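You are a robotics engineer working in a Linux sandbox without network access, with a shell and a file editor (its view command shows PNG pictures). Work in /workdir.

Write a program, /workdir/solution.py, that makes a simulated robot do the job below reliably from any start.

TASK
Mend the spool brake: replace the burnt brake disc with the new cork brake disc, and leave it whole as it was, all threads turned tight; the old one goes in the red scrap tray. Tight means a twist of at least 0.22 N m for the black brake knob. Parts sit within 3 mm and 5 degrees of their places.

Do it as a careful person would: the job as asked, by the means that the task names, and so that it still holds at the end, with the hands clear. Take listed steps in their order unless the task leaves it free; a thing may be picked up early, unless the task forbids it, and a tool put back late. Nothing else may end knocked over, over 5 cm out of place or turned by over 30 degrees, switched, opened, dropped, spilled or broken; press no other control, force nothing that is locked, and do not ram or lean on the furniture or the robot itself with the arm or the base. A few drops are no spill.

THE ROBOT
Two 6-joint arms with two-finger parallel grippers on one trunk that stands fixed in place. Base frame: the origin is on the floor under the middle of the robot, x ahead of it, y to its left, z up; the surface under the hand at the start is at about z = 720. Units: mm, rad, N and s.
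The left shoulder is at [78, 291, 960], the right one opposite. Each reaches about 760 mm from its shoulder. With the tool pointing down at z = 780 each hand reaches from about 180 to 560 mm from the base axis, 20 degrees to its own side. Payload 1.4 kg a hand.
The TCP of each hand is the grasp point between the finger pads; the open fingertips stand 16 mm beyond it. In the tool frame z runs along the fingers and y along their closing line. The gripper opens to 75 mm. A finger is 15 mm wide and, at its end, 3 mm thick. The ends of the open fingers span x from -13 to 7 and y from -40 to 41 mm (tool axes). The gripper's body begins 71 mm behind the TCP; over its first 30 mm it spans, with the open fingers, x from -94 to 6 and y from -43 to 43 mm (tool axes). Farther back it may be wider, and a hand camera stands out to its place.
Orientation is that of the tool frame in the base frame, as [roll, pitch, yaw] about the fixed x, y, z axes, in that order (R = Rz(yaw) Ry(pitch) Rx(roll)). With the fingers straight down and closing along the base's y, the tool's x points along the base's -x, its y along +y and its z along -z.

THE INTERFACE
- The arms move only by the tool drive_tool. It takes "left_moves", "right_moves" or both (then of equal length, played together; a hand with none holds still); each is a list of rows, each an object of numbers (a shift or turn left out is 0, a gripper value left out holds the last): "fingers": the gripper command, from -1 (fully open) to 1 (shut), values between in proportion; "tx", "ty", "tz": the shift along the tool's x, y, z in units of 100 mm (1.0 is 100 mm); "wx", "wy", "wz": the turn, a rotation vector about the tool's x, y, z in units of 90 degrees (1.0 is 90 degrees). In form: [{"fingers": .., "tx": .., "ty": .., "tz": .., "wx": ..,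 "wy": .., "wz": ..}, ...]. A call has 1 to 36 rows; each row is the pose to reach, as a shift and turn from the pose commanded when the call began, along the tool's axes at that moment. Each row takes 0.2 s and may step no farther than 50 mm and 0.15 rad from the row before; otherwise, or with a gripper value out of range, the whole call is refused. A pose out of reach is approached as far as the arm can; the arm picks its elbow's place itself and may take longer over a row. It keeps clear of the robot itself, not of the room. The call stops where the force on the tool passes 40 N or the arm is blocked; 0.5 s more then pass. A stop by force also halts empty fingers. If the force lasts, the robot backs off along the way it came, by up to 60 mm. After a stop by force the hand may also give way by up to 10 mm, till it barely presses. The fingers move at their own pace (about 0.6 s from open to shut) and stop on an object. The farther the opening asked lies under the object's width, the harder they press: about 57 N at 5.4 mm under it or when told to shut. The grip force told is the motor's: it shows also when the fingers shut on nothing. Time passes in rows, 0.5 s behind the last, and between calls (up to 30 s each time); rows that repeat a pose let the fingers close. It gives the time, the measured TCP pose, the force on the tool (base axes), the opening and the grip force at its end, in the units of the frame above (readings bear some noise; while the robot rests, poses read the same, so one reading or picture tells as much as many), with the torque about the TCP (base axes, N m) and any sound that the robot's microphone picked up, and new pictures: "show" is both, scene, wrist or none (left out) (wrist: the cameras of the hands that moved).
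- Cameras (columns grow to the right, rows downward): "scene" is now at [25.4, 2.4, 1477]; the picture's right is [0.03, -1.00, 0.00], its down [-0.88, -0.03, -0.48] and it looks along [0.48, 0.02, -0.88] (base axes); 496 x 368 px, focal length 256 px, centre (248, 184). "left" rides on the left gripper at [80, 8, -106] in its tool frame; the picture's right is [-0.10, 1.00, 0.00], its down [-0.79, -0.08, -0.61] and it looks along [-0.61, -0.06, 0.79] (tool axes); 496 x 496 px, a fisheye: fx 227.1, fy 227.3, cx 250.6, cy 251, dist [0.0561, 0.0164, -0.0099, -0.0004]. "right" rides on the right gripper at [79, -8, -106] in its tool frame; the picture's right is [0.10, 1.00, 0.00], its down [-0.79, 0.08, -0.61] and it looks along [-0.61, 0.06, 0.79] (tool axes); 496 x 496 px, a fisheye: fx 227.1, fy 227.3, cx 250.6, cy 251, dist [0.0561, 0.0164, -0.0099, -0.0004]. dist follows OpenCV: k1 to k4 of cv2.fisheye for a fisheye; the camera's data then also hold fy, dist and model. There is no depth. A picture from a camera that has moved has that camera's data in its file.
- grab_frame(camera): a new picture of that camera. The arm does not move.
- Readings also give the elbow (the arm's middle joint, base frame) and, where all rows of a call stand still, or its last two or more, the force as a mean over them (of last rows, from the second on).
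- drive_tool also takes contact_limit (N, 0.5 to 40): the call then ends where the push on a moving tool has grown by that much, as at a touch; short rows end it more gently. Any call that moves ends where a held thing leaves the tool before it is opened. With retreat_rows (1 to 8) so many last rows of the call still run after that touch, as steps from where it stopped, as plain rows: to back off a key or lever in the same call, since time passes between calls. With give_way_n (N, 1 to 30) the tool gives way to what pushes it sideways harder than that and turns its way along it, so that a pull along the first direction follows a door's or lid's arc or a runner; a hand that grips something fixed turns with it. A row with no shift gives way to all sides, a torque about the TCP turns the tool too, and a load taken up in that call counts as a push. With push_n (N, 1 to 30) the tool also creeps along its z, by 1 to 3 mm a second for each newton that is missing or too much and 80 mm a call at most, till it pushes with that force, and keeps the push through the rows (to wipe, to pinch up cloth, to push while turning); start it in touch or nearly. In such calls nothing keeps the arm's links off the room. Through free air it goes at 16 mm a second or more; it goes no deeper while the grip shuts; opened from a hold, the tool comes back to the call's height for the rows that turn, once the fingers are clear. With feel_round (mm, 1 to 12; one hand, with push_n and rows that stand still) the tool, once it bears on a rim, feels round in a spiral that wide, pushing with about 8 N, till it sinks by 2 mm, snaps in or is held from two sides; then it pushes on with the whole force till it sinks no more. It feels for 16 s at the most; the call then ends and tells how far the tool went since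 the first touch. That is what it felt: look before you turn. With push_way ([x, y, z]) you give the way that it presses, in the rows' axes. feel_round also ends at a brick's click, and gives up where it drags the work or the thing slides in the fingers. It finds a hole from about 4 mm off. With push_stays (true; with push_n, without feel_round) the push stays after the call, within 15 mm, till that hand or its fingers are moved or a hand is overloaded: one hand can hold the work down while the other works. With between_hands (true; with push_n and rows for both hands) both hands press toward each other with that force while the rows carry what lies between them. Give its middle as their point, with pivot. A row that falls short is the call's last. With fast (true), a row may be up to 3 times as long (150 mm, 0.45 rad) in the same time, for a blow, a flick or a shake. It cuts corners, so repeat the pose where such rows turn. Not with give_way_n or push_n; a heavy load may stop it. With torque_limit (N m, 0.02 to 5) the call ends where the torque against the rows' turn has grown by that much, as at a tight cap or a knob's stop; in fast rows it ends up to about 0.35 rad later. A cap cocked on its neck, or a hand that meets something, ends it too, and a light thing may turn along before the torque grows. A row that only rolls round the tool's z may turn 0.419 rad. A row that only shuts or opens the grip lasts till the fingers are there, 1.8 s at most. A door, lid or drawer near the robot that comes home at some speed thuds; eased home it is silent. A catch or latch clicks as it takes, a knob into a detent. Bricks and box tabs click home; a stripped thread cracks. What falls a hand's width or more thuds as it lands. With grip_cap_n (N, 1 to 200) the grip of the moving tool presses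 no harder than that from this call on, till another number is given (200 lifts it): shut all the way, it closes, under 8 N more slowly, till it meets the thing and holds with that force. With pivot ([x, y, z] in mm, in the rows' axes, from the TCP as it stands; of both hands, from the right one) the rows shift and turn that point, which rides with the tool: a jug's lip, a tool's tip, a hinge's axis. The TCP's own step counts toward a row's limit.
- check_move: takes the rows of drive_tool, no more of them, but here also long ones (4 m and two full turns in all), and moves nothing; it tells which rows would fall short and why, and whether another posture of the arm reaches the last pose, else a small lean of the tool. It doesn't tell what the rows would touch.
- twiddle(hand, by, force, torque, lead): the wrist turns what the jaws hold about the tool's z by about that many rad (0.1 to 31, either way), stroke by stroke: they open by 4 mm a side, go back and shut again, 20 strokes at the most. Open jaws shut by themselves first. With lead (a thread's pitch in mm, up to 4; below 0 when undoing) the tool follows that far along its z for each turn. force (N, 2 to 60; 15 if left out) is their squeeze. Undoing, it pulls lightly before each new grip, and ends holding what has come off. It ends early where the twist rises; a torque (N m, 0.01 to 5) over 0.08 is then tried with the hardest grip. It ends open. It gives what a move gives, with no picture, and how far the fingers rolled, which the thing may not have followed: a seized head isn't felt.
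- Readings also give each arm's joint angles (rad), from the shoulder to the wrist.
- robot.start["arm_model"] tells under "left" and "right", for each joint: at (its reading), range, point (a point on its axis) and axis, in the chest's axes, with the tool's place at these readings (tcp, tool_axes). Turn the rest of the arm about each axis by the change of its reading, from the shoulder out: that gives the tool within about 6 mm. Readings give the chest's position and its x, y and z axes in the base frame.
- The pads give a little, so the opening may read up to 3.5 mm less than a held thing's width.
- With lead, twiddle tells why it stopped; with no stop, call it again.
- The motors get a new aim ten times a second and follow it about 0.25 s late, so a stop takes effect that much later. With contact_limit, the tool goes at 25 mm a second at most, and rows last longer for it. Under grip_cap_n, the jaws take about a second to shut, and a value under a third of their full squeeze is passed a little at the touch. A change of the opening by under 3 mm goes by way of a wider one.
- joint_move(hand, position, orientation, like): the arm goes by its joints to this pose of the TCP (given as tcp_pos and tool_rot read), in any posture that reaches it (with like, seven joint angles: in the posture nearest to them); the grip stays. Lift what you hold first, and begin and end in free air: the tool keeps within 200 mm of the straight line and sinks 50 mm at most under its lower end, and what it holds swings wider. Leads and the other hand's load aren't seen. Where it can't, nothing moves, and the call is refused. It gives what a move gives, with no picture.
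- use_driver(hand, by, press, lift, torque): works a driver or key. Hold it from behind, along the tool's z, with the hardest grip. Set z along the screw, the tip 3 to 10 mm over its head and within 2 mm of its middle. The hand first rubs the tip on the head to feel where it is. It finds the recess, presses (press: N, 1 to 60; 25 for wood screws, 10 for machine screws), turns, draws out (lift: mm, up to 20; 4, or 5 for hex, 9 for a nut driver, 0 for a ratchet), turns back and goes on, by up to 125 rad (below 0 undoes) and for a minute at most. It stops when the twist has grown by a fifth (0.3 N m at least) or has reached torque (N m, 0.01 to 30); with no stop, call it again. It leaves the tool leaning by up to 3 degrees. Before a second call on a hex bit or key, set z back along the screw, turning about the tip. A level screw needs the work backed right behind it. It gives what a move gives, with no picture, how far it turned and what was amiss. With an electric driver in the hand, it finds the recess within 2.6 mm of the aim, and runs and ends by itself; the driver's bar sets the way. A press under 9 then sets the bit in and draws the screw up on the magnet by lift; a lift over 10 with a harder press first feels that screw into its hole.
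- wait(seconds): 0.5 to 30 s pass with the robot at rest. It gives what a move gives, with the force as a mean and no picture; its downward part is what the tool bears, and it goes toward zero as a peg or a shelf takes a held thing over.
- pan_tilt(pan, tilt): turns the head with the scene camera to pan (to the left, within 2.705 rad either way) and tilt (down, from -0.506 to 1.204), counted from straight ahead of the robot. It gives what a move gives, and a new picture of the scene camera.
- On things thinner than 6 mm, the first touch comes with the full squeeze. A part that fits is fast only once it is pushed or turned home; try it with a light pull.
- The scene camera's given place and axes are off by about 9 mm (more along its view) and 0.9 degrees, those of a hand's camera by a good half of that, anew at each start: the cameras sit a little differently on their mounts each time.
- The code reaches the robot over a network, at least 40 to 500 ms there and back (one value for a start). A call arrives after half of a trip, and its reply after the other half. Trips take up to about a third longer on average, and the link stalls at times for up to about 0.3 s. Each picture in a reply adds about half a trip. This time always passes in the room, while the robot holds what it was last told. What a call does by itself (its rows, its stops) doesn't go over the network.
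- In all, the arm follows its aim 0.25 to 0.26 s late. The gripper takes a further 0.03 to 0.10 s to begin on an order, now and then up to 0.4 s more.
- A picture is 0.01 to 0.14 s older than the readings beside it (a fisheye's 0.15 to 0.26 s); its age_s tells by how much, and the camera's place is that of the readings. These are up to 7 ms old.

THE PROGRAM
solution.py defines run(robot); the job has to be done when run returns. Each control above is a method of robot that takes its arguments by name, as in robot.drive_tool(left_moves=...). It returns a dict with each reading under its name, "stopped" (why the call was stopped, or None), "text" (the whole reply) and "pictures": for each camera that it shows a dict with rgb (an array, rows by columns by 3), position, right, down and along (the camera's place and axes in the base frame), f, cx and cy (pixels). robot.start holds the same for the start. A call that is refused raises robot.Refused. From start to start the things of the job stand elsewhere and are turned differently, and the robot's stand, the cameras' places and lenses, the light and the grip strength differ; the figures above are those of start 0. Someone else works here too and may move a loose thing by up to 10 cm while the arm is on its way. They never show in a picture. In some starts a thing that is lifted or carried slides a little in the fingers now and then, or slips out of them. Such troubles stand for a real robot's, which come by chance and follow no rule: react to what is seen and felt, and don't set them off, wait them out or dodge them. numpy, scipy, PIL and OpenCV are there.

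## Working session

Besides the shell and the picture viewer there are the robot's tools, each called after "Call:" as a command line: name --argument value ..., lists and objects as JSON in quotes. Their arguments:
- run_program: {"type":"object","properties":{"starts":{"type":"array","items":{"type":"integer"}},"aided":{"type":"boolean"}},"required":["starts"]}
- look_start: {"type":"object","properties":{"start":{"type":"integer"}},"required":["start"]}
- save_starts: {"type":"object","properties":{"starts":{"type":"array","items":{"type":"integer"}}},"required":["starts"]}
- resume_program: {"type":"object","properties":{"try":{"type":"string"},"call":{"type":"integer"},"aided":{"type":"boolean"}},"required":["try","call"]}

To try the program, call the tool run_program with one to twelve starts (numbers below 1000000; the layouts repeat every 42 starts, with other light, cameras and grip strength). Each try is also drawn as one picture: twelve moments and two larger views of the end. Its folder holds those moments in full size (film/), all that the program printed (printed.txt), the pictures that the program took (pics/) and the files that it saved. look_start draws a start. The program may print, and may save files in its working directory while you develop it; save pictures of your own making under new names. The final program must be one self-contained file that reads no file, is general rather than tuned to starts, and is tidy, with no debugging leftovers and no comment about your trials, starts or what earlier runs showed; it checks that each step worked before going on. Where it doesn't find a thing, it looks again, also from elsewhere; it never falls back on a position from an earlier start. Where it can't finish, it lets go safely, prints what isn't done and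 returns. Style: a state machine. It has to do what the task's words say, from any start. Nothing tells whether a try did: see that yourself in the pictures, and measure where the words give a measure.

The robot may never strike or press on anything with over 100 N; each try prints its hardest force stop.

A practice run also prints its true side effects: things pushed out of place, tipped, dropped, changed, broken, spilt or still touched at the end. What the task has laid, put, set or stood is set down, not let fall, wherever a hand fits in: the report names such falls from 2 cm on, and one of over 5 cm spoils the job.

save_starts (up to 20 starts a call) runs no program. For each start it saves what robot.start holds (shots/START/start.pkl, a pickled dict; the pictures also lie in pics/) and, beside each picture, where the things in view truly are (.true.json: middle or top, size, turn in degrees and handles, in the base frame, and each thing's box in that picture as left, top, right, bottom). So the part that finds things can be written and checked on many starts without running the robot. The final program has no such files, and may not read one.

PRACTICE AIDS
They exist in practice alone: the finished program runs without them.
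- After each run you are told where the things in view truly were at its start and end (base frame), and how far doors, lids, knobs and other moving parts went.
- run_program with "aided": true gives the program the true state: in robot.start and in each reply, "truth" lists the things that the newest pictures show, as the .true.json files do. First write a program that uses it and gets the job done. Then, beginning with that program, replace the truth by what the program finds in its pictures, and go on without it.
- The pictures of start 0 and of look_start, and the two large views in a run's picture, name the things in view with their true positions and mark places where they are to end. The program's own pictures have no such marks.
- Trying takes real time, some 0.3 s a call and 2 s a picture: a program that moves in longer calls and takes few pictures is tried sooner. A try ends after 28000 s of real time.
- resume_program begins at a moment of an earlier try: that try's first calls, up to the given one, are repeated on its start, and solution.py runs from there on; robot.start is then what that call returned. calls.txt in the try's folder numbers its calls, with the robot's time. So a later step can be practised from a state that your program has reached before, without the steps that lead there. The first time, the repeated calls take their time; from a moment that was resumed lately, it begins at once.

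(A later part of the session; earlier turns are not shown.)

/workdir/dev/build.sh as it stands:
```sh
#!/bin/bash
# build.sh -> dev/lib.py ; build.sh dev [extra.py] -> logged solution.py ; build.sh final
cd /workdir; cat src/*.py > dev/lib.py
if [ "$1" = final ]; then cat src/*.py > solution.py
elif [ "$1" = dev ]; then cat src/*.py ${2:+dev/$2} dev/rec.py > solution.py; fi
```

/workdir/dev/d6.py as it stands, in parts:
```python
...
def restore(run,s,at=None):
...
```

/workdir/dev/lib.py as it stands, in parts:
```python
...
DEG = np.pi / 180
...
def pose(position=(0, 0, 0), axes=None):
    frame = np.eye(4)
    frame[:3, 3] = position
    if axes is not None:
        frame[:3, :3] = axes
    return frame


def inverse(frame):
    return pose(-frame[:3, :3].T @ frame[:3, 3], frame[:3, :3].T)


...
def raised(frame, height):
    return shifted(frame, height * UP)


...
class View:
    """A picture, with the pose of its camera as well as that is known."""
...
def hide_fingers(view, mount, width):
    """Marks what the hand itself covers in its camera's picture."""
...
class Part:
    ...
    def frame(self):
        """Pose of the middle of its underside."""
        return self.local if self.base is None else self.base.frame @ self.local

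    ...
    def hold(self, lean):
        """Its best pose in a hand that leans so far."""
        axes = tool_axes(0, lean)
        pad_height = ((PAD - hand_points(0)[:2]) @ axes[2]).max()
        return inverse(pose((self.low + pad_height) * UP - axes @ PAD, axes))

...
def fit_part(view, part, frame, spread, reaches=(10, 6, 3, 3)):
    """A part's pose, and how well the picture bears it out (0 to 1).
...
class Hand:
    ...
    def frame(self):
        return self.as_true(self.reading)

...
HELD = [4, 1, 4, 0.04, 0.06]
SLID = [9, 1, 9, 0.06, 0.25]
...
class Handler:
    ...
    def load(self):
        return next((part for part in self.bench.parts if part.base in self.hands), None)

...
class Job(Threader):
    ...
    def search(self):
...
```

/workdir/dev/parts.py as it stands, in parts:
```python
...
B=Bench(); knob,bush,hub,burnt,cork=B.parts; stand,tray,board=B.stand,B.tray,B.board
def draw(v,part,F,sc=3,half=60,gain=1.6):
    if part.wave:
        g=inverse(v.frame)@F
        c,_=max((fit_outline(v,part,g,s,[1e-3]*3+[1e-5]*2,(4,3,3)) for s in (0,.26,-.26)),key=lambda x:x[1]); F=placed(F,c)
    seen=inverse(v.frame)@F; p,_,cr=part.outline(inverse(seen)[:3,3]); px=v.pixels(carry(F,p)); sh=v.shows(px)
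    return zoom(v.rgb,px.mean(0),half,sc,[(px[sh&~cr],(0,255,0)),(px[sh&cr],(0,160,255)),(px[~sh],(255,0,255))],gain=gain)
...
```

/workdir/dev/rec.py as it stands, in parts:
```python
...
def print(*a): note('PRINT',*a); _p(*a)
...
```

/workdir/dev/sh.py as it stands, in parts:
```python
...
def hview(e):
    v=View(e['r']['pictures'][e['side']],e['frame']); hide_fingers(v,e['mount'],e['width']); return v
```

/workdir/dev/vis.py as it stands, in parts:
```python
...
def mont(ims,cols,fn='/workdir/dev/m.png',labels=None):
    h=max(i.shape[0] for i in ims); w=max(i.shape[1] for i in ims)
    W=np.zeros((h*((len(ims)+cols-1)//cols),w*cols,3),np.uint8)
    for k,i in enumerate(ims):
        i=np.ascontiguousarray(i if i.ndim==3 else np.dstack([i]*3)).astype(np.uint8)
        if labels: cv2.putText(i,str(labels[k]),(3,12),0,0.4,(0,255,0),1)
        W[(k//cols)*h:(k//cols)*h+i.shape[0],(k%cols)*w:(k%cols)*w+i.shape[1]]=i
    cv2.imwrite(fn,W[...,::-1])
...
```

```bash
cd /workdir/dev; ./build.sh; cd /workdir/dev; cat > k1.py <<'EOF'
from d6 import *
import json
np.set_printoptions(precision=2,suppress=True,linewidth=200)
d='/workdir/runs/041_start2030/pics/'
def cam(n):
    j=json.load(open(d+f'{n:03d}_right.json')); return pose(j['position'],Rotation.from_matrix(np.array([j['right'],j['down'],j['along']]).T).as_matrix())
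L=load(44,2030); r=L[0]['r']
tool=pose(r['right_tcp_pos'],Rotation.from_euler('xyz',r['right_tool_rot']).as_matrix())
mount=inverse(tool)@cam(0)
for n in (119,121,122,123,125,126,128,132,133,138,139,143,144,149,150,151):
    T=cam(n)@inverse(mount)
    hd=np.arctan2(-T[1,0],-T[0,0])/DEG
    print(n,T[:3,3],'heading %.0f'%hd,'lean %.1f'%(np.arcsin(-T[2,0])/DEG),'roll %.1f'%(np.arcsin(T[2,1])/DEG))
J,L=restore(44,2030,89)
print(J.bench.tray.frame, J.hands[1].offset)
EOF
python3 k1.py
```

```text
119 [ 363.25 -135.63  842.66] heading 29 lean 13.8 roll -1.1
121 [ 370.24 -135.35  774.49] heading 29 lean 15.2 roll -1.2
122 [ 366.72 -138.28  770.29] heading 30 lean 14.7 roll -1.3
123 [ 366.06 -138.15  751.22] heading 29 lean 14.4 roll -1.2
125 [ 362.91 -139.75  832.17] heading 29 lean 13.4 roll -1.0
126 [ 255.46 -327.11  785.84] heading -63 lean 13.8 roll 1.7
128 [ 249.7  -337.79  783.9 ] heading -67 lean 13.4 roll 1.7
132 [ 246.44 -339.09  777.69] heading -83 lean 13.4 roll 8.0
133 [ 246.47 -342.48  773.97] heading -85 lean 12.6 roll 12.1
138 [ 250.11 -330.69  770.81] heading -82 lean 10.8 roll 15.8
139 [ 249.84 -330.67  771.14] heading -82 lean 10.7 roll 15.7
143 [ 247.86 -341.32  774.62] heading -83 lean 14.7 roll 9.9
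144 [ 248.7  -334.41  772.89] heading 55 lean 13.6 roll 10.4
149 [ 247.66 -335.6   778.96] heading 55 lean 13.8 roll 11.0
150 [243.85 123.37 803.25] heading 68 lean 14.5 roll -0.8
151 [245.06 125.73 776.05] heading 68 lean 16.3 roll -0.7
[[   0.17   -0.98    0.    244.92]
 [   0.98    0.17    0.   -325.08]
 [   0.      0.      1.    720.  ]
 [   0.      0.      0.      1.  ]] [-12.66   3.12   1.86]
```

```bash
cd /workdir; cat > solution.py <<'EOF'
import numpy as np
from scipy.spatial.transform import Rotation
def run(robot):
    s = robot.start
    show = lambda r: print(r["stopped"], *[(k[6:], r[k]) for k in r if k.startswith("right_") and "elbow" not in k and "grip" not in k])
    show(s)
    R = Rotation.from_euler("xyz", s["right_tool_rot"]).as_matrix()
    def rows(ds): 
        return [dict(zip(("tx","ty","tz"), (R.T @ np.array([0,0,-d]) / 100).tolist())) for d in ds]
    print(robot.check_move(right_moves=rows(np.arange(1, 13) * 4.5))["text"][:900])
    for i in range(9):
        r = robot.drive_tool(right_moves=rows([3, 6, 6]), show="both" if i in (5, 8) else "none")
        show(r)
        print([l for l in r["text"].split("\n") if not l.startswith(("left", "right", "chest", "head", "clock"))])
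        if r["stopped"]: break
EOF
```

```text
(no output)
```

Call:
resume_program --try "041_start2030" --call 128

```text
start 2030: the program ran to its end; ended at 427 s after 10 calls; force stops 3, the hardest at 51 N; side effects: brake stand is still touched; brake disc is still touched; picture: runs/045_start2030/film.png
truly, at the start (base frame, mm): orange spindle stand middle [365.0, -142.0, 761.0], turned -95.0 degrees; new cork brake disc middle [247.0, 111.0, 745.0], turned -89.0 degrees; grey spool hub middle [365.0, -142.0, 762.0], turned -95.0 degrees; red spring bush middle [365.0, -142.0, 786.0], turned -95.0 degrees; black brake knob middle [365.0, -142.0, 804.0], turned -95.0 degrees; brake scrap top [251.0, -333.0, 724.0], turned -97.0 degrees; peg board middle [273.0, 69.0, 735.0], turned -89.0 degrees; red scrap tray middle [251.0, -333.0, 735.0], turned -97.0 degrees; blue work t-shirt middle [332.0, -592.0, 768.0]; grey laundry tray middle [310.0, -600.0, 750.0], turned 180.0 degrees; spool brake leaflet middle [623.0, -122.0, 853.0], turned -98.0 degrees; folded blue t-shirt middle [327.0, 368.0, 749.0], turned -89.0 degrees; folded blue t-shirt middle [332.0, 372.0, 729.0], turned -91.0 degrees
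truly, at the end (base frame, mm): orange spindle stand middle [365.0, -143.0, 761.0], turned -95.0 degrees; new cork brake disc middle [366.0, -143.0, 742.0], turned -127.0 degrees; grey spool hub middle [426.0, -285.0, 738.0], turned -121.0 degrees; red spring bush middle [400.0, -374.0, 726.0], turned -137.0 degrees; black brake knob middle [469.0, -33.0, 732.0], turned -133.0 degrees; burnt brake disc middle [249.0, -330.0, 727.0], turned -70.0 degrees; brake scrap top [251.0, -333.0, 724.0], turned -97.0 degrees; red scrap tray middle [251.0, -333.0, 735.0], turned -97.0 degrees; peg board middle [274.0, 68.0, 735.0], turned -89.0 degrees; spool brake leaflet middle [623.0, -122.0, 853.0], turned -98.0 degrees; folded blue t-shirt middle [327.0, 368.0, 749.0], turned -89.0 degrees; folded blue t-shirt middle [332.0, 372.0, 729.0], turned -91.0 degrees
15, 1.593, -0.012])
['stops so far: 3, the hardest at 51 N']
None ('tcp_pos', [366.5, -138.4, 749.5]) ('tool_rot', [-3.115, 0.262, -2.634]) ('ft_force', [-4.1, -2.6, 9.9]) ('moment', [0.17, 0.14, 0.04]) ('width', 54.6) ('joint angles', [0.497, 0.564, 0.0, 2.101, 0.215, 1.593, -0.01])
['stops so far: 3, the hardest at 51 N']
None ('tcp_pos', [366.4, -138.4, 749.3]) ('tool_rot', [-3.117, 0.26, -2.632]) ('ft_force', [-3.4, -2.4, 11.9]) ('moment', [0.22, 0.24, 0.11]) ('width', 54.6) ('joint angles', [0.497, 0.565, 0.0, 2.1, 0.215, 1.593, -0.01])
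['stops so far: 3, the hardest at 51 N']
None ('tcp_pos', [366.4, -137.8, 748.7]) ('tool_rot', [-3.121, 0.258, -2.632]) ('ft_force', [-4.8, -3.6, 18.2]) ('moment', [0.16, 0.18, 0.07]) ('width', 54.6) ('joint angles', [0.497, 0.569, 0.0, 2.098, 0.216, 1.59, -0.012])
['stops so far: 3, the hardest at 51 N']
None ('tcp_pos', [366.2, -137.3, 748.0]) ('tool_rot', [-3.119, 0.253, -2.632]) ('ft_force', [-5.8, -4.1, 24.9]) ('moment', [0.14, 0.23, 0.12]) ('width', 54.6) ('joint angles', [0.499, 0.574, 0.0, 2.091, 0.223, 1.59, -0.01])
['stops so far: 3, the hardest at 51 N']
None ('tcp_pos', [366.6, -137.7, 747.6]) ('tool_rot', [-3.121, 0.248, -2.632]) ('ft_force', [-6.6, -3.7, 26.9]) ('moment', [0.04, 0.15, 0.06]) ('width', 54.6) ('joint angles', [0.497, 0.579, 0.0, 2.084, 0.232, 1.59, -0.01])
['stops so far: 3, the hardest at 51 N']
None ('tcp_pos', [366.4, -138.1, 746.8]) ('tool_rot', [-3.121, 0.246, -2.634]) ('ft_force', [-7.3, -4.0, 32.3]) ('moment', [0.08, 0.18, 0.04]) ('width', 54.6) ('joint angles', [0.497, 0.581, 0.0, 2.084, 0.23, 1.59, -0.012])
['stops so far: 3, the hardest at 51 N']
None ('tcp_pos', [364.9, -138.9, 743.6]) ('tool_rot', [-3.121, 0.238, -2.634]) ('ft_force', [-7.5, -3.2, 34.3]) ('moment', [0.09, 0.22, 0.05]) ('width', 54.6) ('joint angles', [0.496, 0.59, 0.0, 2.084, 0.229, 1.59, -0.012])
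['stops so far: 3, the hardest at 51 N']
stopped in row 3 (right hand): the force on the tool passed its limit at 41 N (the readings are from after the stop); the commanded pose is now the measured one ('tcp_pos', [366.2, -139.0, 749.7]) ('tool_rot', [-3.122, 0.234, -2.634]) ('ft_force', [0.1, 1.4, 1.3]) ('moment', [-0.03, 0.0, -0.03]) ('width', 54.6) ('joint angles', [0.494, 0.578, 0.0, 2.072, 0.258, 1.587, -0.014])
['stops so far: 4, the hardest at 51 N', 'stopped in row 3 (right hand): the force on the tool passed its limit at 41 N (the readings are from after the stop); the commanded pose is now the measured one']
```

```bash
cd /workdir; for r in 042 043; do echo $r; tail -4 runs/${r}_start2030/calls.txt; done; sed -n 88,112p runs/041_start2030/calls.txt
```

```text
042
94 328.1 s drive_tool
95 333.1 s drive_tool
96 334.9 s drive_tool
97 339.5 s drive_tool
043
99 342.4 s drive_tool
100 344.6 s drive_tool
101 346.8 s drive_tool
102 350.6 s drive_tool
88 314.2 s drive_tool
89 317.9 s drive_tool
90 321.6 s drive_tool
91 323.9 s drive_tool
92 325.7 s drive_tool
93 327.0 s drive_tool
94 330.2 s drive_tool
95 335.3 s drive_tool
96 337.2 s drive_tool
97 341.7 s drive_tool
98 343.1 s drive_tool
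99 344.6 s drive_tool
100 346.8 s drive_tool
101 349.0 s drive_tool
102 352.9 s drive_tool
103 354.3 s drive_tool
104 355.7 s drive_tool
105 357.5 s drive_tool
106 359.9 s drive_tool
107 364.1 s drive_tool
108 365.5 s drive_tool
109 366.9 s drive_tool
110 368.7 s drive_tool
111 376.2 s drive_tool
112 380.7 s drive_tool
```

Call:
resume_program --try "041_start2030" --call 96

```text
start 2030: the program ran to its end; ended at 346 s after 10 calls; force stops 0; side effects: brake worn is still touched; brake scrap is still touched; picture: runs/046_start2030/film.png
truly, at the start (base frame, mm): orange spindle stand middle [365.0, -142.0, 761.0], turned -95.0 degrees; new cork brake disc middle [247.0, 111.0, 745.0], turned -89.0 degrees; grey spool hub middle [365.0, -142.0, 762.0], turned -95.0 degrees; red spring bush middle [365.0, -142.0, 786.0], turned -95.0 degrees; black brake knob middle [365.0, -142.0, 804.0], turned -95.0 degrees; brake scrap top [251.0, -333.0, 724.0], turned -97.0 degrees; peg board middle [273.0, 69.0, 735.0], turned -89.0 degrees; red scrap tray middle [251.0, -333.0, 735.0], turned -97.0 degrees; blue work t-shirt middle [332.0, -592.0, 768.0]; grey laundry tray middle [310.0, -600.0, 750.0], turned 180.0 degrees; spool brake leaflet middle [623.0, -122.0, 853.0], turned -98.0 degrees; folded blue t-shirt middle [327.0, 368.0, 749.0], turned -89.0 degrees; folded blue t-shirt middle [332.0, 372.0, 729.0], turned -91.0 degrees
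truly, at the end (base frame, mm): orange spindle stand middle [365.0, -143.0, 761.0], turned -95.0 degrees; new cork brake disc middle [247.0, 111.0, 745.0], turned -89.0 degrees; grey spool hub middle [426.0, -285.0, 738.0], turned -121.0 degrees; red spring bush middle [400.0, -374.0, 726.0], turned -137.0 degrees; black brake knob middle [469.0, -33.0, 732.0], turned -133.0 degrees; burnt brake disc middle [252.0, -335.0, 734.0], turned 169.0 degrees; brake scrap top [251.0, -333.0, 724.0], turned -97.0 degrees; red scrap tray middle [251.0, -333.0, 735.0], turned -97.0 degrees; grey laundry tray middle [310.0, -600.0, 750.0], turned 180.0 degrees; blue work t-shirt middle [332.0, -592.0, 768.0]; folded blue t-shirt middle [327.0, 368.0, 749.0], turned -89.0 degrees; folded blue t-shirt middle [332.0, 372.0, 729.0], turned -91.0 degrees; peg board middle [273.0, 69.0, 735.0], turned -89.0 degrees; spool brake leaflet middle [623.0, -122.0, 853.0], turned -98.0 degrees
None ('tcp_pos', [249.9, -337.7, 783.2]) ('tool_rot', [3.11, 0.234, 1.976]) ('ft_force', [1.0, -0.2, 0.5]) ('mean force', [1.24, 0.73, 0.21]) ('moment', [-0.01, 0.03, -0.01]) ('width', 54.6) ('joint angles', [-0.229, 0.003, 0.0, 2.698, 0.276, 1.74, 0.92])
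every row is in reach
None ('tcp_pos', [249.0, -337.3, 778.7]) ('tool_rot', [3.107, 0.238, 1.974]) ('ft_force', [0.5, 0.0, 0.7]) ('moment', [0.0, 0.06, -0.02]) ('width', 54.6) ('joint angles', [-0.229, 0.017, 0.0, 2.712, 0.243, 1.74, 0.922])
[]
None ('tcp_pos', [249.2, -337.1, 772.0]) ('tool_rot', [3.107, 0.238, 1.974]) ('ft_force', [-0.8, -0.1, -0.1]) ('moment', [0.01, 0.05, -0.02]) ('width', 54.6) ('joint angles', [-0.227, 0.051, 0.0, 2.723, 0.199, 1.74, 0.923])
[]
None ('tcp_pos', [249.9, -337.7, 765.5]) ('tool_rot', [3.105, 0.237, 1.97]) ('ft_force', [0.0, 0.7, 0.6]) ('moment', [-0.01, 0.03, 0.0]) ('width', 54.6) ('joint angles', [-0.23, 0.086, 0.0, 2.73, 0.155, 1.74, 0.922])
[]
None ('tcp_pos', [249.7, -338.1, 759.7]) ('tool_rot', [3.105, 0.239, 1.97]) ('ft_force', [0.0, 0.9, -1.1]) ('moment', [-0.01, -0.02, -0.01]) ('width', 54.6) ('joint angles', [-0.232, 0.115, 0.0, 2.738, 0.117, 1.74, 0.92])
[]
None ('tcp_pos', [249.5, -338.3, 753.2]) ('tool_rot', [3.105, 0.237, 1.97]) ('ft_force', [0.8, 0.9, 0.8]) ('moment', [-0.03, 0.04, -0.02]) ('width', 54.6) ('joint angles', [-0.234, 0.152, 0.0, 2.744, 0.073, 1.74, 0.92])
[]
None ('tcp_pos', [249.2, -337.5, 747.2]) ('tool_rot', [3.107, 0.238, 1.972]) ('ft_force', [-0.1, -0.9, 1.3]) ('moment', [0.02, 0.06, 0.01]) ('width', 54.6) ('joint angles', [-0.229, 0.187, 0.0, 2.747, 0.038, 1.74, 0.922])
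[]
None ('tcp_pos', [250.6, -337.7, 742.0]) ('tool_rot', [3.107, 0.238, 1.972]) ('ft_force', [-1.0, -1.7, 3.6]) ('moment', [-0.01, 0.12, 0.05]) ('width', 54.6) ('joint angles', [-0.229, 0.218, 0.0, 2.749, 0.003, 1.74, 0.922])
[]
None ('tcp_pos', [250.5, -337.8, 741.3]) ('tool_rot', [3.107, 0.24, 1.974]) ('ft_force', [-2.4, 0.1, 19.7]) ('moment', [-0.13, 0.55, -0.08]) ('width', 54.6) ('joint angles', [-0.227, 0.223, 0.0, 2.749, -0.002, 1.742, 0.922])
[]
None ('tcp_pos', [250.6, -337.7, 740.1]) ('tool_rot', [3.114, 0.234, 1.974]) ('ft_force', [-1.9, 1.1, 31.2]) ('moment', [-0.17, 0.88, -0.06]) ('width', 54.6) ('joint angles', [-0.229, 0.234, 0.0, 2.742, 0.003, 1.742, 0.922])
[]
```

```bash
cd /workdir; dev/build.sh final; cd dev; cat parts.py sh.py | head -80; sed -n 1,231p ../src/20_view.py
```

```text
from sh import *
B=Bench(); knob,bush,hub,burnt,cork=B.parts; stand,tray,board=B.stand,B.tray,B.board
def draw(v,part,F,sc=3,half=60,gain=1.6):
    if part.wave:
        g=inverse(v.frame)@F
        c,_=max((fit_outline(v,part,g,s,[1e-3]*3+[1e-5]*2,(4,3,3)) for s in (0,.26,-.26)),key=lambda x:x[1]); F=placed(F,c)
    seen=inverse(v.frame)@F; p,_,cr=part.outline(inverse(seen)[:3,3]); px=v.pixels(carry(F,p)); sh=v.shows(px)
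    return zoom(v.rgb,px.mean(0),half,sc,[(px[sh&~cr],(0,255,0)),(px[sh&cr],(0,160,255)),(px[~sh],(255,0,255))],gain=gain)
def truth(L):
    T={}
    for e in L:
        for t in e['r'].get('truth') or []: T.setdefault(t['name'],t)
    return T
class Fake:
    def __init__(s,start): s.start=start
def cview(e,held=True):
    """view corrected by the stand, with the held part hidden in a copy"""
    v=hview(e); T=v.frame@inverse(e['mount'])
    for P in B.parts:
        p=e['parts'].get(P.name)
        if p is not None and e['width']<70 and np.linalg.norm(p[:3,3]-T[:3,3])<40: P.put(None,p); P.hide(v)
    seen=fit_stand(v,e['stand'])
    if seen is None: return None,None
    w=hview(e); D=e['stand']@inverse(seen)@inverse(w.frame); w.frame=e['stand']@inverse(seen); return w,D
def true_rel(e,name):
    T={t['name']:t for t in e['r'].get('truth') or []}
    if name not in T or 'orange spindle stand' not in T: return None,None
    return np.array(T[name]['centre'])-np.r_[T['orange spindle stand']['centre'][:2],720],T[name].get('tilt')
from lib import *
import pickle,json
from vis import mont,zoom
np.set_printoptions(precision=2,suppress=True,linewidth=200)
def shot(s):
    d=pickle.load(open(f'/workdir/shots/{s}/start.pkl','rb')); T={}
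    for c in ('scene','left','right'):
        for t in json.load(open(f'/workdir/shots/{s}/pics/000_{c}.true.json'))['things']: T[t['name']]=t
    return d,T
def up(a): return np.ascontiguousarray(np.clip(a[::-1,::-1]*170,0,255).astype(np.uint8))
import glob
def load(run,start='*'):
    d=glob.glob(f'/workdir/runs/{int(run):03d}_start{start}')[0]; L=pickle.load(open(d+'/log.pkl','rb'))
    for e in L:
        for p in e['r']['pictures'].values():
            if p['rgb'].ndim<3: p['rgb']=cv2.imdecode(p['rgb'],1)
    return L
def hview(e):
    v=View(e['r']['pictures'][e['side']],e['frame']); hide_fingers(v,e['mount'],e['width']); return v


# ---------------------------------------------------------------- pictures

class View:
    """A picture, with the pose of its camera as well as that is known."""

    def __init__(self, picture, frame=None):
        self.rgb = np.asarray(picture["rgb"], np.float32)
        self.focal = np.array([picture["f"], picture.get("fy", picture["f"])])
        self.centre = np.array([picture["cx"], picture["cy"]])
        self.dist = picture.get("dist")
        axes = np.array([picture["right"], picture["down"], picture["along"]]).T
        told = pose(picture["position"], Rotation.from_matrix(axes).as_matrix())
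        self.frame = told if frame is None else frame
        self.bright = self.rgb.max(axis=2)
        self.hidden = np.zeros(self.bright.shape, np.uint8)
        if self.dist is not None:
            rows, columns = np.indices(self.bright.shape)
            self.hidden[np.hypot(columns - self.centre[0], rows - self.centre[1]) > 262] = 1
        pale = self.rgb[(self.rgb.min(axis=2) > 0.72 * self.bright)
                        & (self.bright > np.percentile(self.bright, 55))]
        self.white = np.median(pale, axis=0) if len(pale) else np.full(3, 160.0)

    def _spread(self, angle):
        return 1 + sum(k * angle ** (2 * n + 2) for n, k in enumerate(self.dist))

    def project(self, points):
        """Pixels of points given in the camera's frame."""
        if self.dist is None:
            return points[..., :2] / np.maximum(points[..., 2:], 1.0) * self.focal + self.centre
        radius = np.hypot(points[..., 0], points[..., 1]) + 1e-9
        angle = np.minimum(np.arctan2(radius, points[..., 2]), 1.5)
        scale = angle * self._spread(angle) / radius
        return points[..., :2] * scale[..., None] * self.focal + self.centre

    def pixels(self, points):
        """Pixels of points given in the base frame."""
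        return self.project(carry(inverse(self.frame), points))

    def sample(self, image, pixels, order=1, outside=0.0):
        return ndimage.map_coordinates(image, [pixels[..., 1], pixels[..., 0]],
                                       order=order, cval=outside)

    def shows(self, pixels):
        return self.sample(self.hidden, pixels, order=0, outside=1) == 0

    def hide(self, pixels):
        """Marks the hull of these pixels as covered."""
        hull = cv2.convexHull(np.int32(np.round(pixels)))
        cv2.fillConvexPoly(self.hidden, hull, 1)
        cv2.polylines(self.hidden, [hull], True, 1, 4)

    def colours(self, pixels):
        """The colours at these pixels, balanced so that the table is white."""
        return np.stack([self.sample(self.rgb[..., k], pixels) for k in range(3)], -1) / self.white

    def redless(self):
        """An image that is dark where the picture is red."""
        return self.rgb[..., 1] - 0.6 * self.rgb[..., 0]

    def edges(self, image, pixels, normals, reach, floor):
        """The nearest edge along each normal, and whether there is one.

        An edge is a rise of a plain image, or any change of an image that has several layers."""
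        steps = np.arange(-reach - 2, reach + 2.01, 0.5)
        across = normals[:, ::-1] * [-1, 1]
        spots = pixels[:, None] + steps[:, None] * normals[:, None]
        profiles = [sum(self.sample(layer, spots + side * across[:, None]) for side in (-1, 0, 1))
                    for layer in image.reshape(-1, *self.bright.shape)]
        slopes = ndimage.gaussian_filter1d(profiles, 1.5, order=1, mode="nearest") * 2 / 3
        slope = slopes[0] if len(slopes) == 1 else np.linalg.norm(slopes, axis=0)
        peak = (slope >= np.roll(slope, 1, 1)) & (slope > np.roll(slope, -1, 1)) & (slope > floor)
        peak[:, :4] = peak[:, -4:] = False
        best = np.where(peak, slope * np.exp(-0.5 * (steps / reach) ** 2), -1).argmax(1)
        best = np.clip(best, 1, len(steps) - 2)
        index = np.arange(len(pixels))
        before, at, after = (slope[index, best + k] for k in (-1, 0, 1))
        fine = np.clip(0.5 * (before - after) / np.minimum(before - 2 * at + after, -1e-9), -1, 1)
        return pixels + (steps[best] + 0.5 * fine)[:, None] * normals, peak[index, best]

    def normals(self, points, along, outward):
        """Pixels of edge points (camera frame) and the edges' outward normals in the picture."""
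        pixels = self.project(points)
        normals = unit(self.project(points + 0.1 * along) - pixels)[:, ::-1] * [-1, 1]
        side = ((self.project(points + 0.1 * outward) - pixels) * normals).sum(1)
        return pixels, normals * np.where(side < 0, -1, 1)[:, None]


class Plan:
    """A picture redrawn as a map of the level plane at a height, its colours balanced."""

    def __init__(self, view, middle, half, height, cell):
        self.cell = cell
        steps = np.arange(-half, half + cell / 2, cell)
        x, y = np.meshgrid(middle[0] + steps, middle[1] + steps, indexing="ij")
        self.points = np.stack([x, y, np.full_like(x, height)], -1)
        pixels = view.pixels(self.points)
        self.seen = view.shows(pixels)
        self.rgb = view.colours(pixels)

    def mask(self, colour):
        return colour(self.rgb) & self.seen


def shares(rgb):
    """Red, and green and blue as shares of it."""
    red = rgb[..., 0] + 0.01
    return red, rgb[..., 1] / red, rgb[..., 2] / red


def is_orange(rgb):
    red, green, blue = shares(rgb)
    return (red > 0.5) & (green > 0.52) & (green < 0.8) & (blue < 0.47)


def is_red(rgb):
    red, green, blue = shares(rgb)
    return (red > 0.18) & (green < 0.6) & (blue < 0.6) & (green < blue + 0.16)


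def is_wood(rgb):
    red, green, blue = shares(rgb)
    return (red > 0.3) & (green > 0.66) & (green < 0.92) & (blue > 0.42) & (blue < 0.78)


def is_cork(rgb):
    red, green, blue = shares(rgb)
    return (red > 0.3) & (green > 0.6) & (green < 0.92) & (blue > 0.35) & (blue < 0.78)


def is_pale(rgb):
    return (rgb.min(-1) > 0.55) & (rgb.min(-1) > 0.85 * rgb.max(-1))


def is_dark(rgb):
    _, green, blue = shares(rgb)
    return (rgb.max(-1) < 0.62) & (green > 0.65) & (blue > 0.5) & (blue < 1.45)


def nudge(change):
    return pose(change[:3], turn(change[3:]))


def robust_fit(misfit, start, spread, tolerance):
    """Parameters that make the misfit (pixels) small; spread is how far each may stray from 0."""
    values = np.array(start, float)
    for _ in range(8):
        residual = misfit(values)
        jacobian = np.array([(misfit(values + 1e-3 * step) - residual) / 1e-3
                             for step in np.diag(spread)]).T
        weight = 1 / (1 + (residual / tolerance) ** 2) / (0.6 * tolerance) ** 2
        normal = jacobian.T @ (jacobian * weight[:, None]) + np.eye(len(values))
        step = np.linalg.solve(normal, jacobian.T @ (weight * residual) + values / spread)
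        values -= step * spread
        if np.abs(step).max() < 1e-3:
            break
    return values


# ---------------------------------------------------------------- the fingers in a hand's camera

# Corners of a finger's outline in tool axes, y counted outward from its pad.
FINGER = np.array([[5.58, 2.74, 16.3], [5.52, 7.54, -10.34], [6.03, 24.33, -52.0],
                   [4.94, 0.29, 17.17], [-7.02, -0.26, 14.92], [-46.08, 1.91, -28.7]])
FINGER_EDGES = [(0, 1, 8, 1), (1, 2, 14, 1), (4, 5, 12, -1), (3, 4, 3, -1), (3, 0, 1, 0)]


def finger_corners(corners, width, side):
    return (corners + [0, width / 2, 0]) * [1, side, 1]


def finger_outline(width):
    points, along, outward = [], [], []
    for side in (-1, 1):
        corners = finger_corners(FINGER, width, side)
        for first, last, count, way in FINGER_EDGES:
            for share in np.arange(1, count + 1) / (count + 1):
                points.append(corners[first] + share * (corners[last] - corners[first]))
                along.append(unit(corners[last] - corners[first]))
                outward.append([0, side * way, way == 0])
    return np.array(points), np.array(along), np.array(outward, float)


def fit_mount(views, mount, width):
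    """The camera's true place on the hand, from the outline of the open fingers."""
    points, along, outward = finger_outline(width)
    spread = np.array([4.5, 4.5, 4.5, 0.006, 0.006, 0.006])
    change = np.zeros(6)
    for reach in (24, 12, 6, 3, 3):
        to_camera = inverse(mount @ nudge(change))
        axes = to_camera[:3, :3].T
        found = []
        for view in views:
            pixels, normals = view.normals(carry(to_camera, points), along @ axes, outward @ axes)
            spots, good = view.edges(view.bright, pixels, normals, reach, 6)
            good &= view.sample(view.bright, spots - 2 * normals) < 90
            found.append((spots, normals, good))

        def misfit(values):
            pixels = views[0].project(carry(inverse(mount @ nudge(values)), points))
            return np.concatenate([((pixels - spots) * normals).sum(1)[good]
                                   for spots, normals, good in found])

        change = robust_fit(misfit, change, spread, max(0.5, reach / 5))
    share = np.sum(np.abs(misfit(change)) < 0.6) / (len(points) * len(views))
    return mount @ nudge(change), share


def hide_fingers(view, mount, width):
    """Marks what the hand itself covers in its camera's picture."""
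    to_camera = inverse(mount)
    root = np.array([[8, 30, -72.0], [-70, 0, -58.0], [-30, 26, -72.0]])
    shapes = [np.array([[x, y, -66.0] for x in (-90, -20, 10) for y in (-65, 0, 65)]
                       + [[x, y, -130.0] for x in (-60, 0) for y in (-45, 45)])]
    for side in (-1, 1):
        corners = finger_corners(np.vstack([FINGER, root]), width, side)
        pad = finger_corners(np.array([[5.5, 0, -10.0], [5.5, 0, -60.0]]), width, side)
        shapes.append(np.vstack([corners[[0, 1, 3, 4, 5]], pad[:1]]))
        shapes.append(np.vstack([corners[[1, 2, 5, 6, 7, 8]], pad]))
    for shape in shapes:
        view.hide(view.project(carry(to_camera, shape)))


def hand_points(opening):
    """Points that span the fingers, the gripper's body and the camera, in tool axes."""
    finger = np.array([[7, 1, 18.5], [-7, 1, 17], [6, 8, -10], [-25, 6, -10], [6, 17, -32],
                       [-48, 10, -30], [6, 26, -55], [-70, 12, -58]])
    body = [[x, y, -71] for x in (-94, -44, 6) for y in (-55, -20, 20, 55)]
    camera = [[x, y, z] for x in (40, 66, 94) for y in (-22, 0, 22) for z in (-96, -118)]
    return np.vstack([finger_corners(finger, opening, side) for side in (-1, 1)] + [body, camera])
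```

```bash
cd /workdir/dev; cat > k2.py <<'EOF'
from d6 import *
import json
from PIL import Image
np.set_printoptions(precision=2,suppress=True,linewidth=200)
d='/workdir/runs/041_start2030/pics/'
def pic(n):
    j=json.load(open(d+f'{n:03d}_right.json')); j['rgb']=np.array(Image.open(d+f'{n:03d}_right.png').convert('RGB')); return j
J,L=restore(44,2030,101); h=J.hands[1]; P=J.bench.burnt
local=P.hold(13*DEG)
ims=[]
def ang(local):
    z=local[:3,2]; return 'lean %.1f roll %.1f'%(np.arcsin(z[0])/DEG,np.arcsin(z[1])/DEG)
for n in (125,126,128,132,133,138,139,143,144,149):
    v=View(pic(n)); T=v.frame@inverse(h.told_mount); v.frame=T@h.mount; hide_fingers(v,h.mount,54.7)
    f,q=fit_part(v,P,T@local,HELD); s=''
    for drop in np.arange(0, P.height - P.low + 4, 10):
        if q<(0.65 if drop else 0.8):
            g,b=fit_part(v,P,raised(T@local,-drop),SLID,(24,16,10,6,3,3)); s+=' [slid %d q%.2f %s]'%(drop,b,ang(inverse(T)@g))
            if b>max(q+0.1,0.55): f,q=g,b
    f0,q0=fit_part(v,P,T@P.hold(13*DEG),HELD)
    if q>0.55: local=inverse(T)@f
    print(n,'q%.2f'%q,local[:3,3],ang(local),s,'| fresh q%.2f'%q0,(inverse(T)@f0)[:3,3],ang(inverse(T)@f0))
    ims.append(draw(v,P,f,sc=3,half=62))
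mont(ims,5)
EOF
python3 k2.py
```

```text
125 q0.85 [-0.19  0.11 15.49] lean -12.5 roll 0.3  | fresh q0.85 [-0.19  0.11 15.49] lean -12.5 roll 0.3
126 q0.93 [-0.4   0.04 15.78] lean -11.9 roll 0.6  | fresh q0.93 [-0.39  0.04 15.77] lean -11.9 roll 0.6
128 q0.76 [ 1.49 -1.2  10.79] lean -12.5 roll 6.3  [slid 0 q0.77 lean -12.7 roll 6.4] | fresh q0.92 [-0.34  0.02 15.7 ] lean -12.0 roll 0.9
132 q0.72 [ 2.91 -2.31  6.12] lean -11.5 roll 11.0  [slid 0 q0.73 lean -11.8 roll 11.1] | fresh q0.65 [-0.19  0.17 15.84] lean -12.8 roll -0.1
133 q0.65 [ 3.91 -3.17  2.42] lean -10.1 roll 14.7  [slid 0 q0.66 lean -10.2 roll 14.9] | fresh q0.62 [ 0.09  0.65 17.86] lean -16.4 roll -2.4
138 q0.62 [ 3.27 -2.1   7.14] lean -14.1 roll 7.6  [slid 0 q0.42 lean 4.1 roll 7.8] [slid 10 q0.68 lean -12.6 roll 5.6] | fresh q0.72 [-0.01 -0.46 13.79] lean -10.4 roll 4.2
139 q0.71 [ 0.92 -0.9  11.95] lean -11.7 roll 5.2  [slid 0 q0.71 lean -11.4 roll 5.0] | fresh q0.73 [ 0.06 -0.51 13.62] lean -10.4 roll 4.3
143 q0.72 [ 3.41 -2.71  4.84] lean -11.6 roll 12.1  [slid 0 q0.72 lean -12.1 roll 12.2] | fresh q0.77 [ 0.4  -0.71 12.95] lean -11.0 roll 4.8
144 q0.64 [ 3.39 -2.12  6.76] lean -13.9 roll 8.7  [slid 0 q0.64 lean -13.9 roll 7.5] [slid 10 q0.70 lean -12.7 roll 3.5] | fresh q0.92 [-0.13  0.25 15.39] lean -12.1 roll -0.1
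149 q0.04 [ 3.39 -2.12  6.76] lean -13.9 roll 8.7  [slid 0 q0.03 lean -24.7 roll 19.6] [slid 10 q0.01 lean -35.9 roll 23.3] | fresh q0.04 [-1.03 -0.6  17.7 ] lean -19.7 roll 3.7
```

View /workdir/dev/m.png

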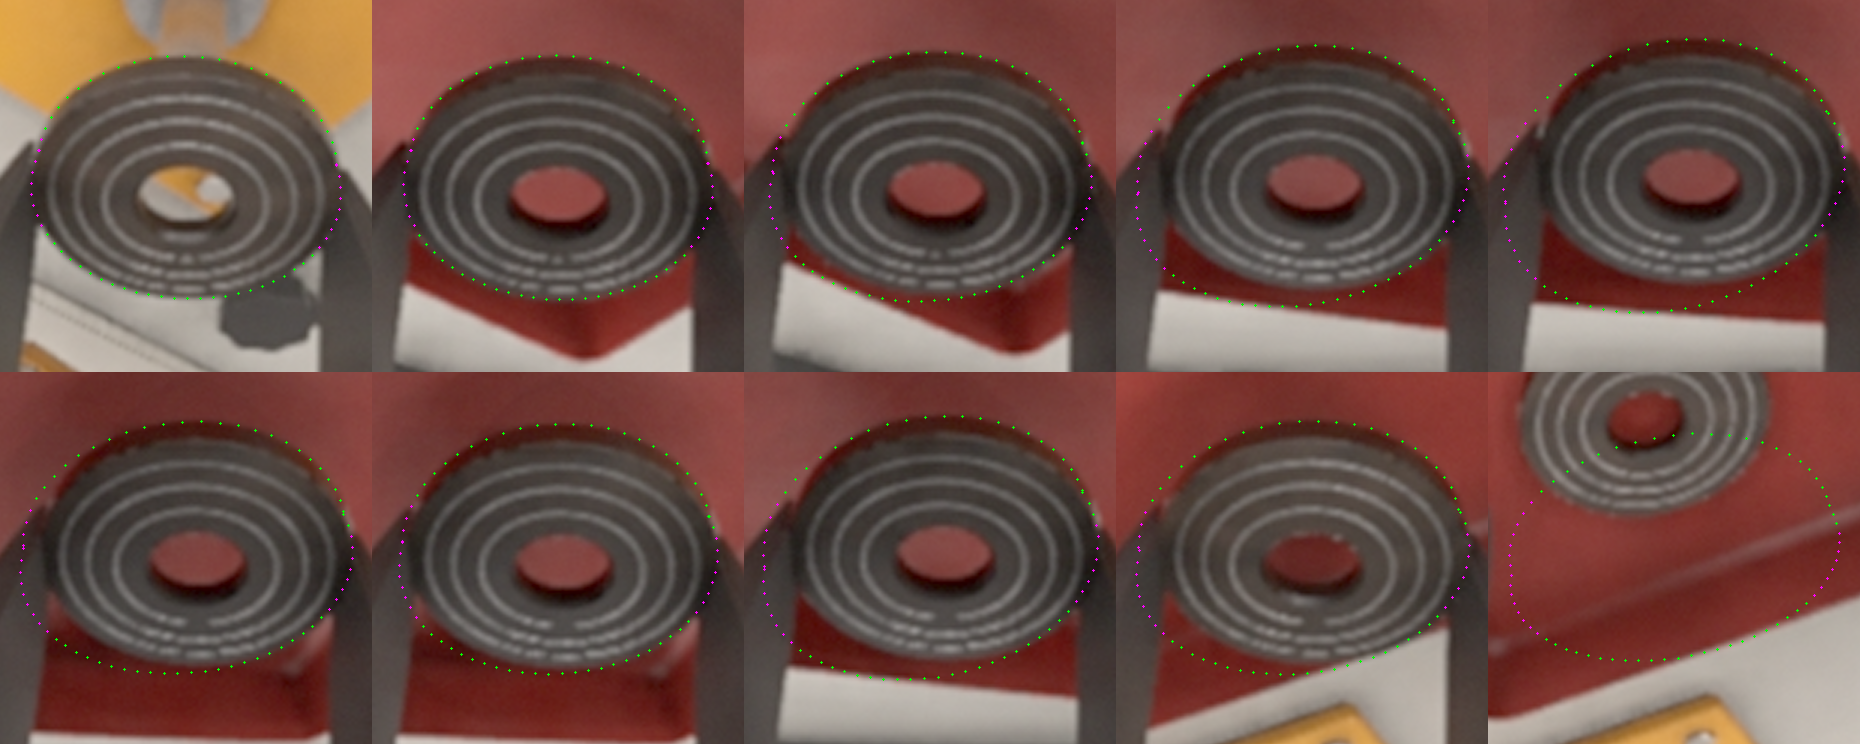

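```bash
cd /workdir/dev; ls ../runs/*/log.pkl | sed 's/.*runs.//; s/_start.*//' | sort | uniq -c | tr '\n' ' '; nproc; cat > k3.py <<'EOF'
from d6 import *
import re,os,multiprocessing as mp
def ang(local):
    z=local[:3,2]; return np.array([np.arcsin(z[0]),np.arcsin(z[1])])/DEG
def one(d):
    run,s=re.search(r'(\d+)_start(\d+)',d).groups()
    try: L=load(run,s)
    except Exception as e: return []
    calls=[(int(l.split()[0]),l) for l in open(d+'/out.txt') if '   load ' in l]
    out=[]
    for i,l in calls:
        e=L[i]
        if 'frame' not in e: continue
        P=[p for p in B.parts if ' load '+p.name+' ' in l][0]
        v=hview(e); f0=e['parts'][P.name]; T=e['frame']@inverse(e['mount'])
        ft,qt=fit_part(v,P,f0,HELD,(3,3,3)); fw,qw=fit_part(v,P,f0,HELD)
        first=not out or out[-1]['part']!=P.name or i-out[-1]['i']>8
        out.append(dict(run=run,s=s,i=i,part=P.name,qt=qt,qw=qw,l0=inverse(T)@f0,lt=inverse(T)@ft,lw=inverse(T)@fw,first=first))
    return out
if __name__=='__main__':
    ds=[os.path.dirname(p) for p in sorted(glob.glob('/workdir/runs/*/log.pkl')) if int(p.split('/')[-2][:3])>=22]
    print(len(ds))
    with mp.Pool() as p: R=sum(p.map(one,ds,1),[])
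    pickle.dump(R,open('k3.pkl','wb')); print(len(R))
EOF
OMP_NUM_THREADS=1 timeout 560 python3 k3.py
```

```text
      1 005       1 006       1 008       1 010       1 011      10 012       4 013       4 014       4 015       8 017       1 018      12 019      12 020      12 021       3 022       1 024      12 025      12 026      12 027       1 028       1 029       2 035       1 044 2
45
1357
```

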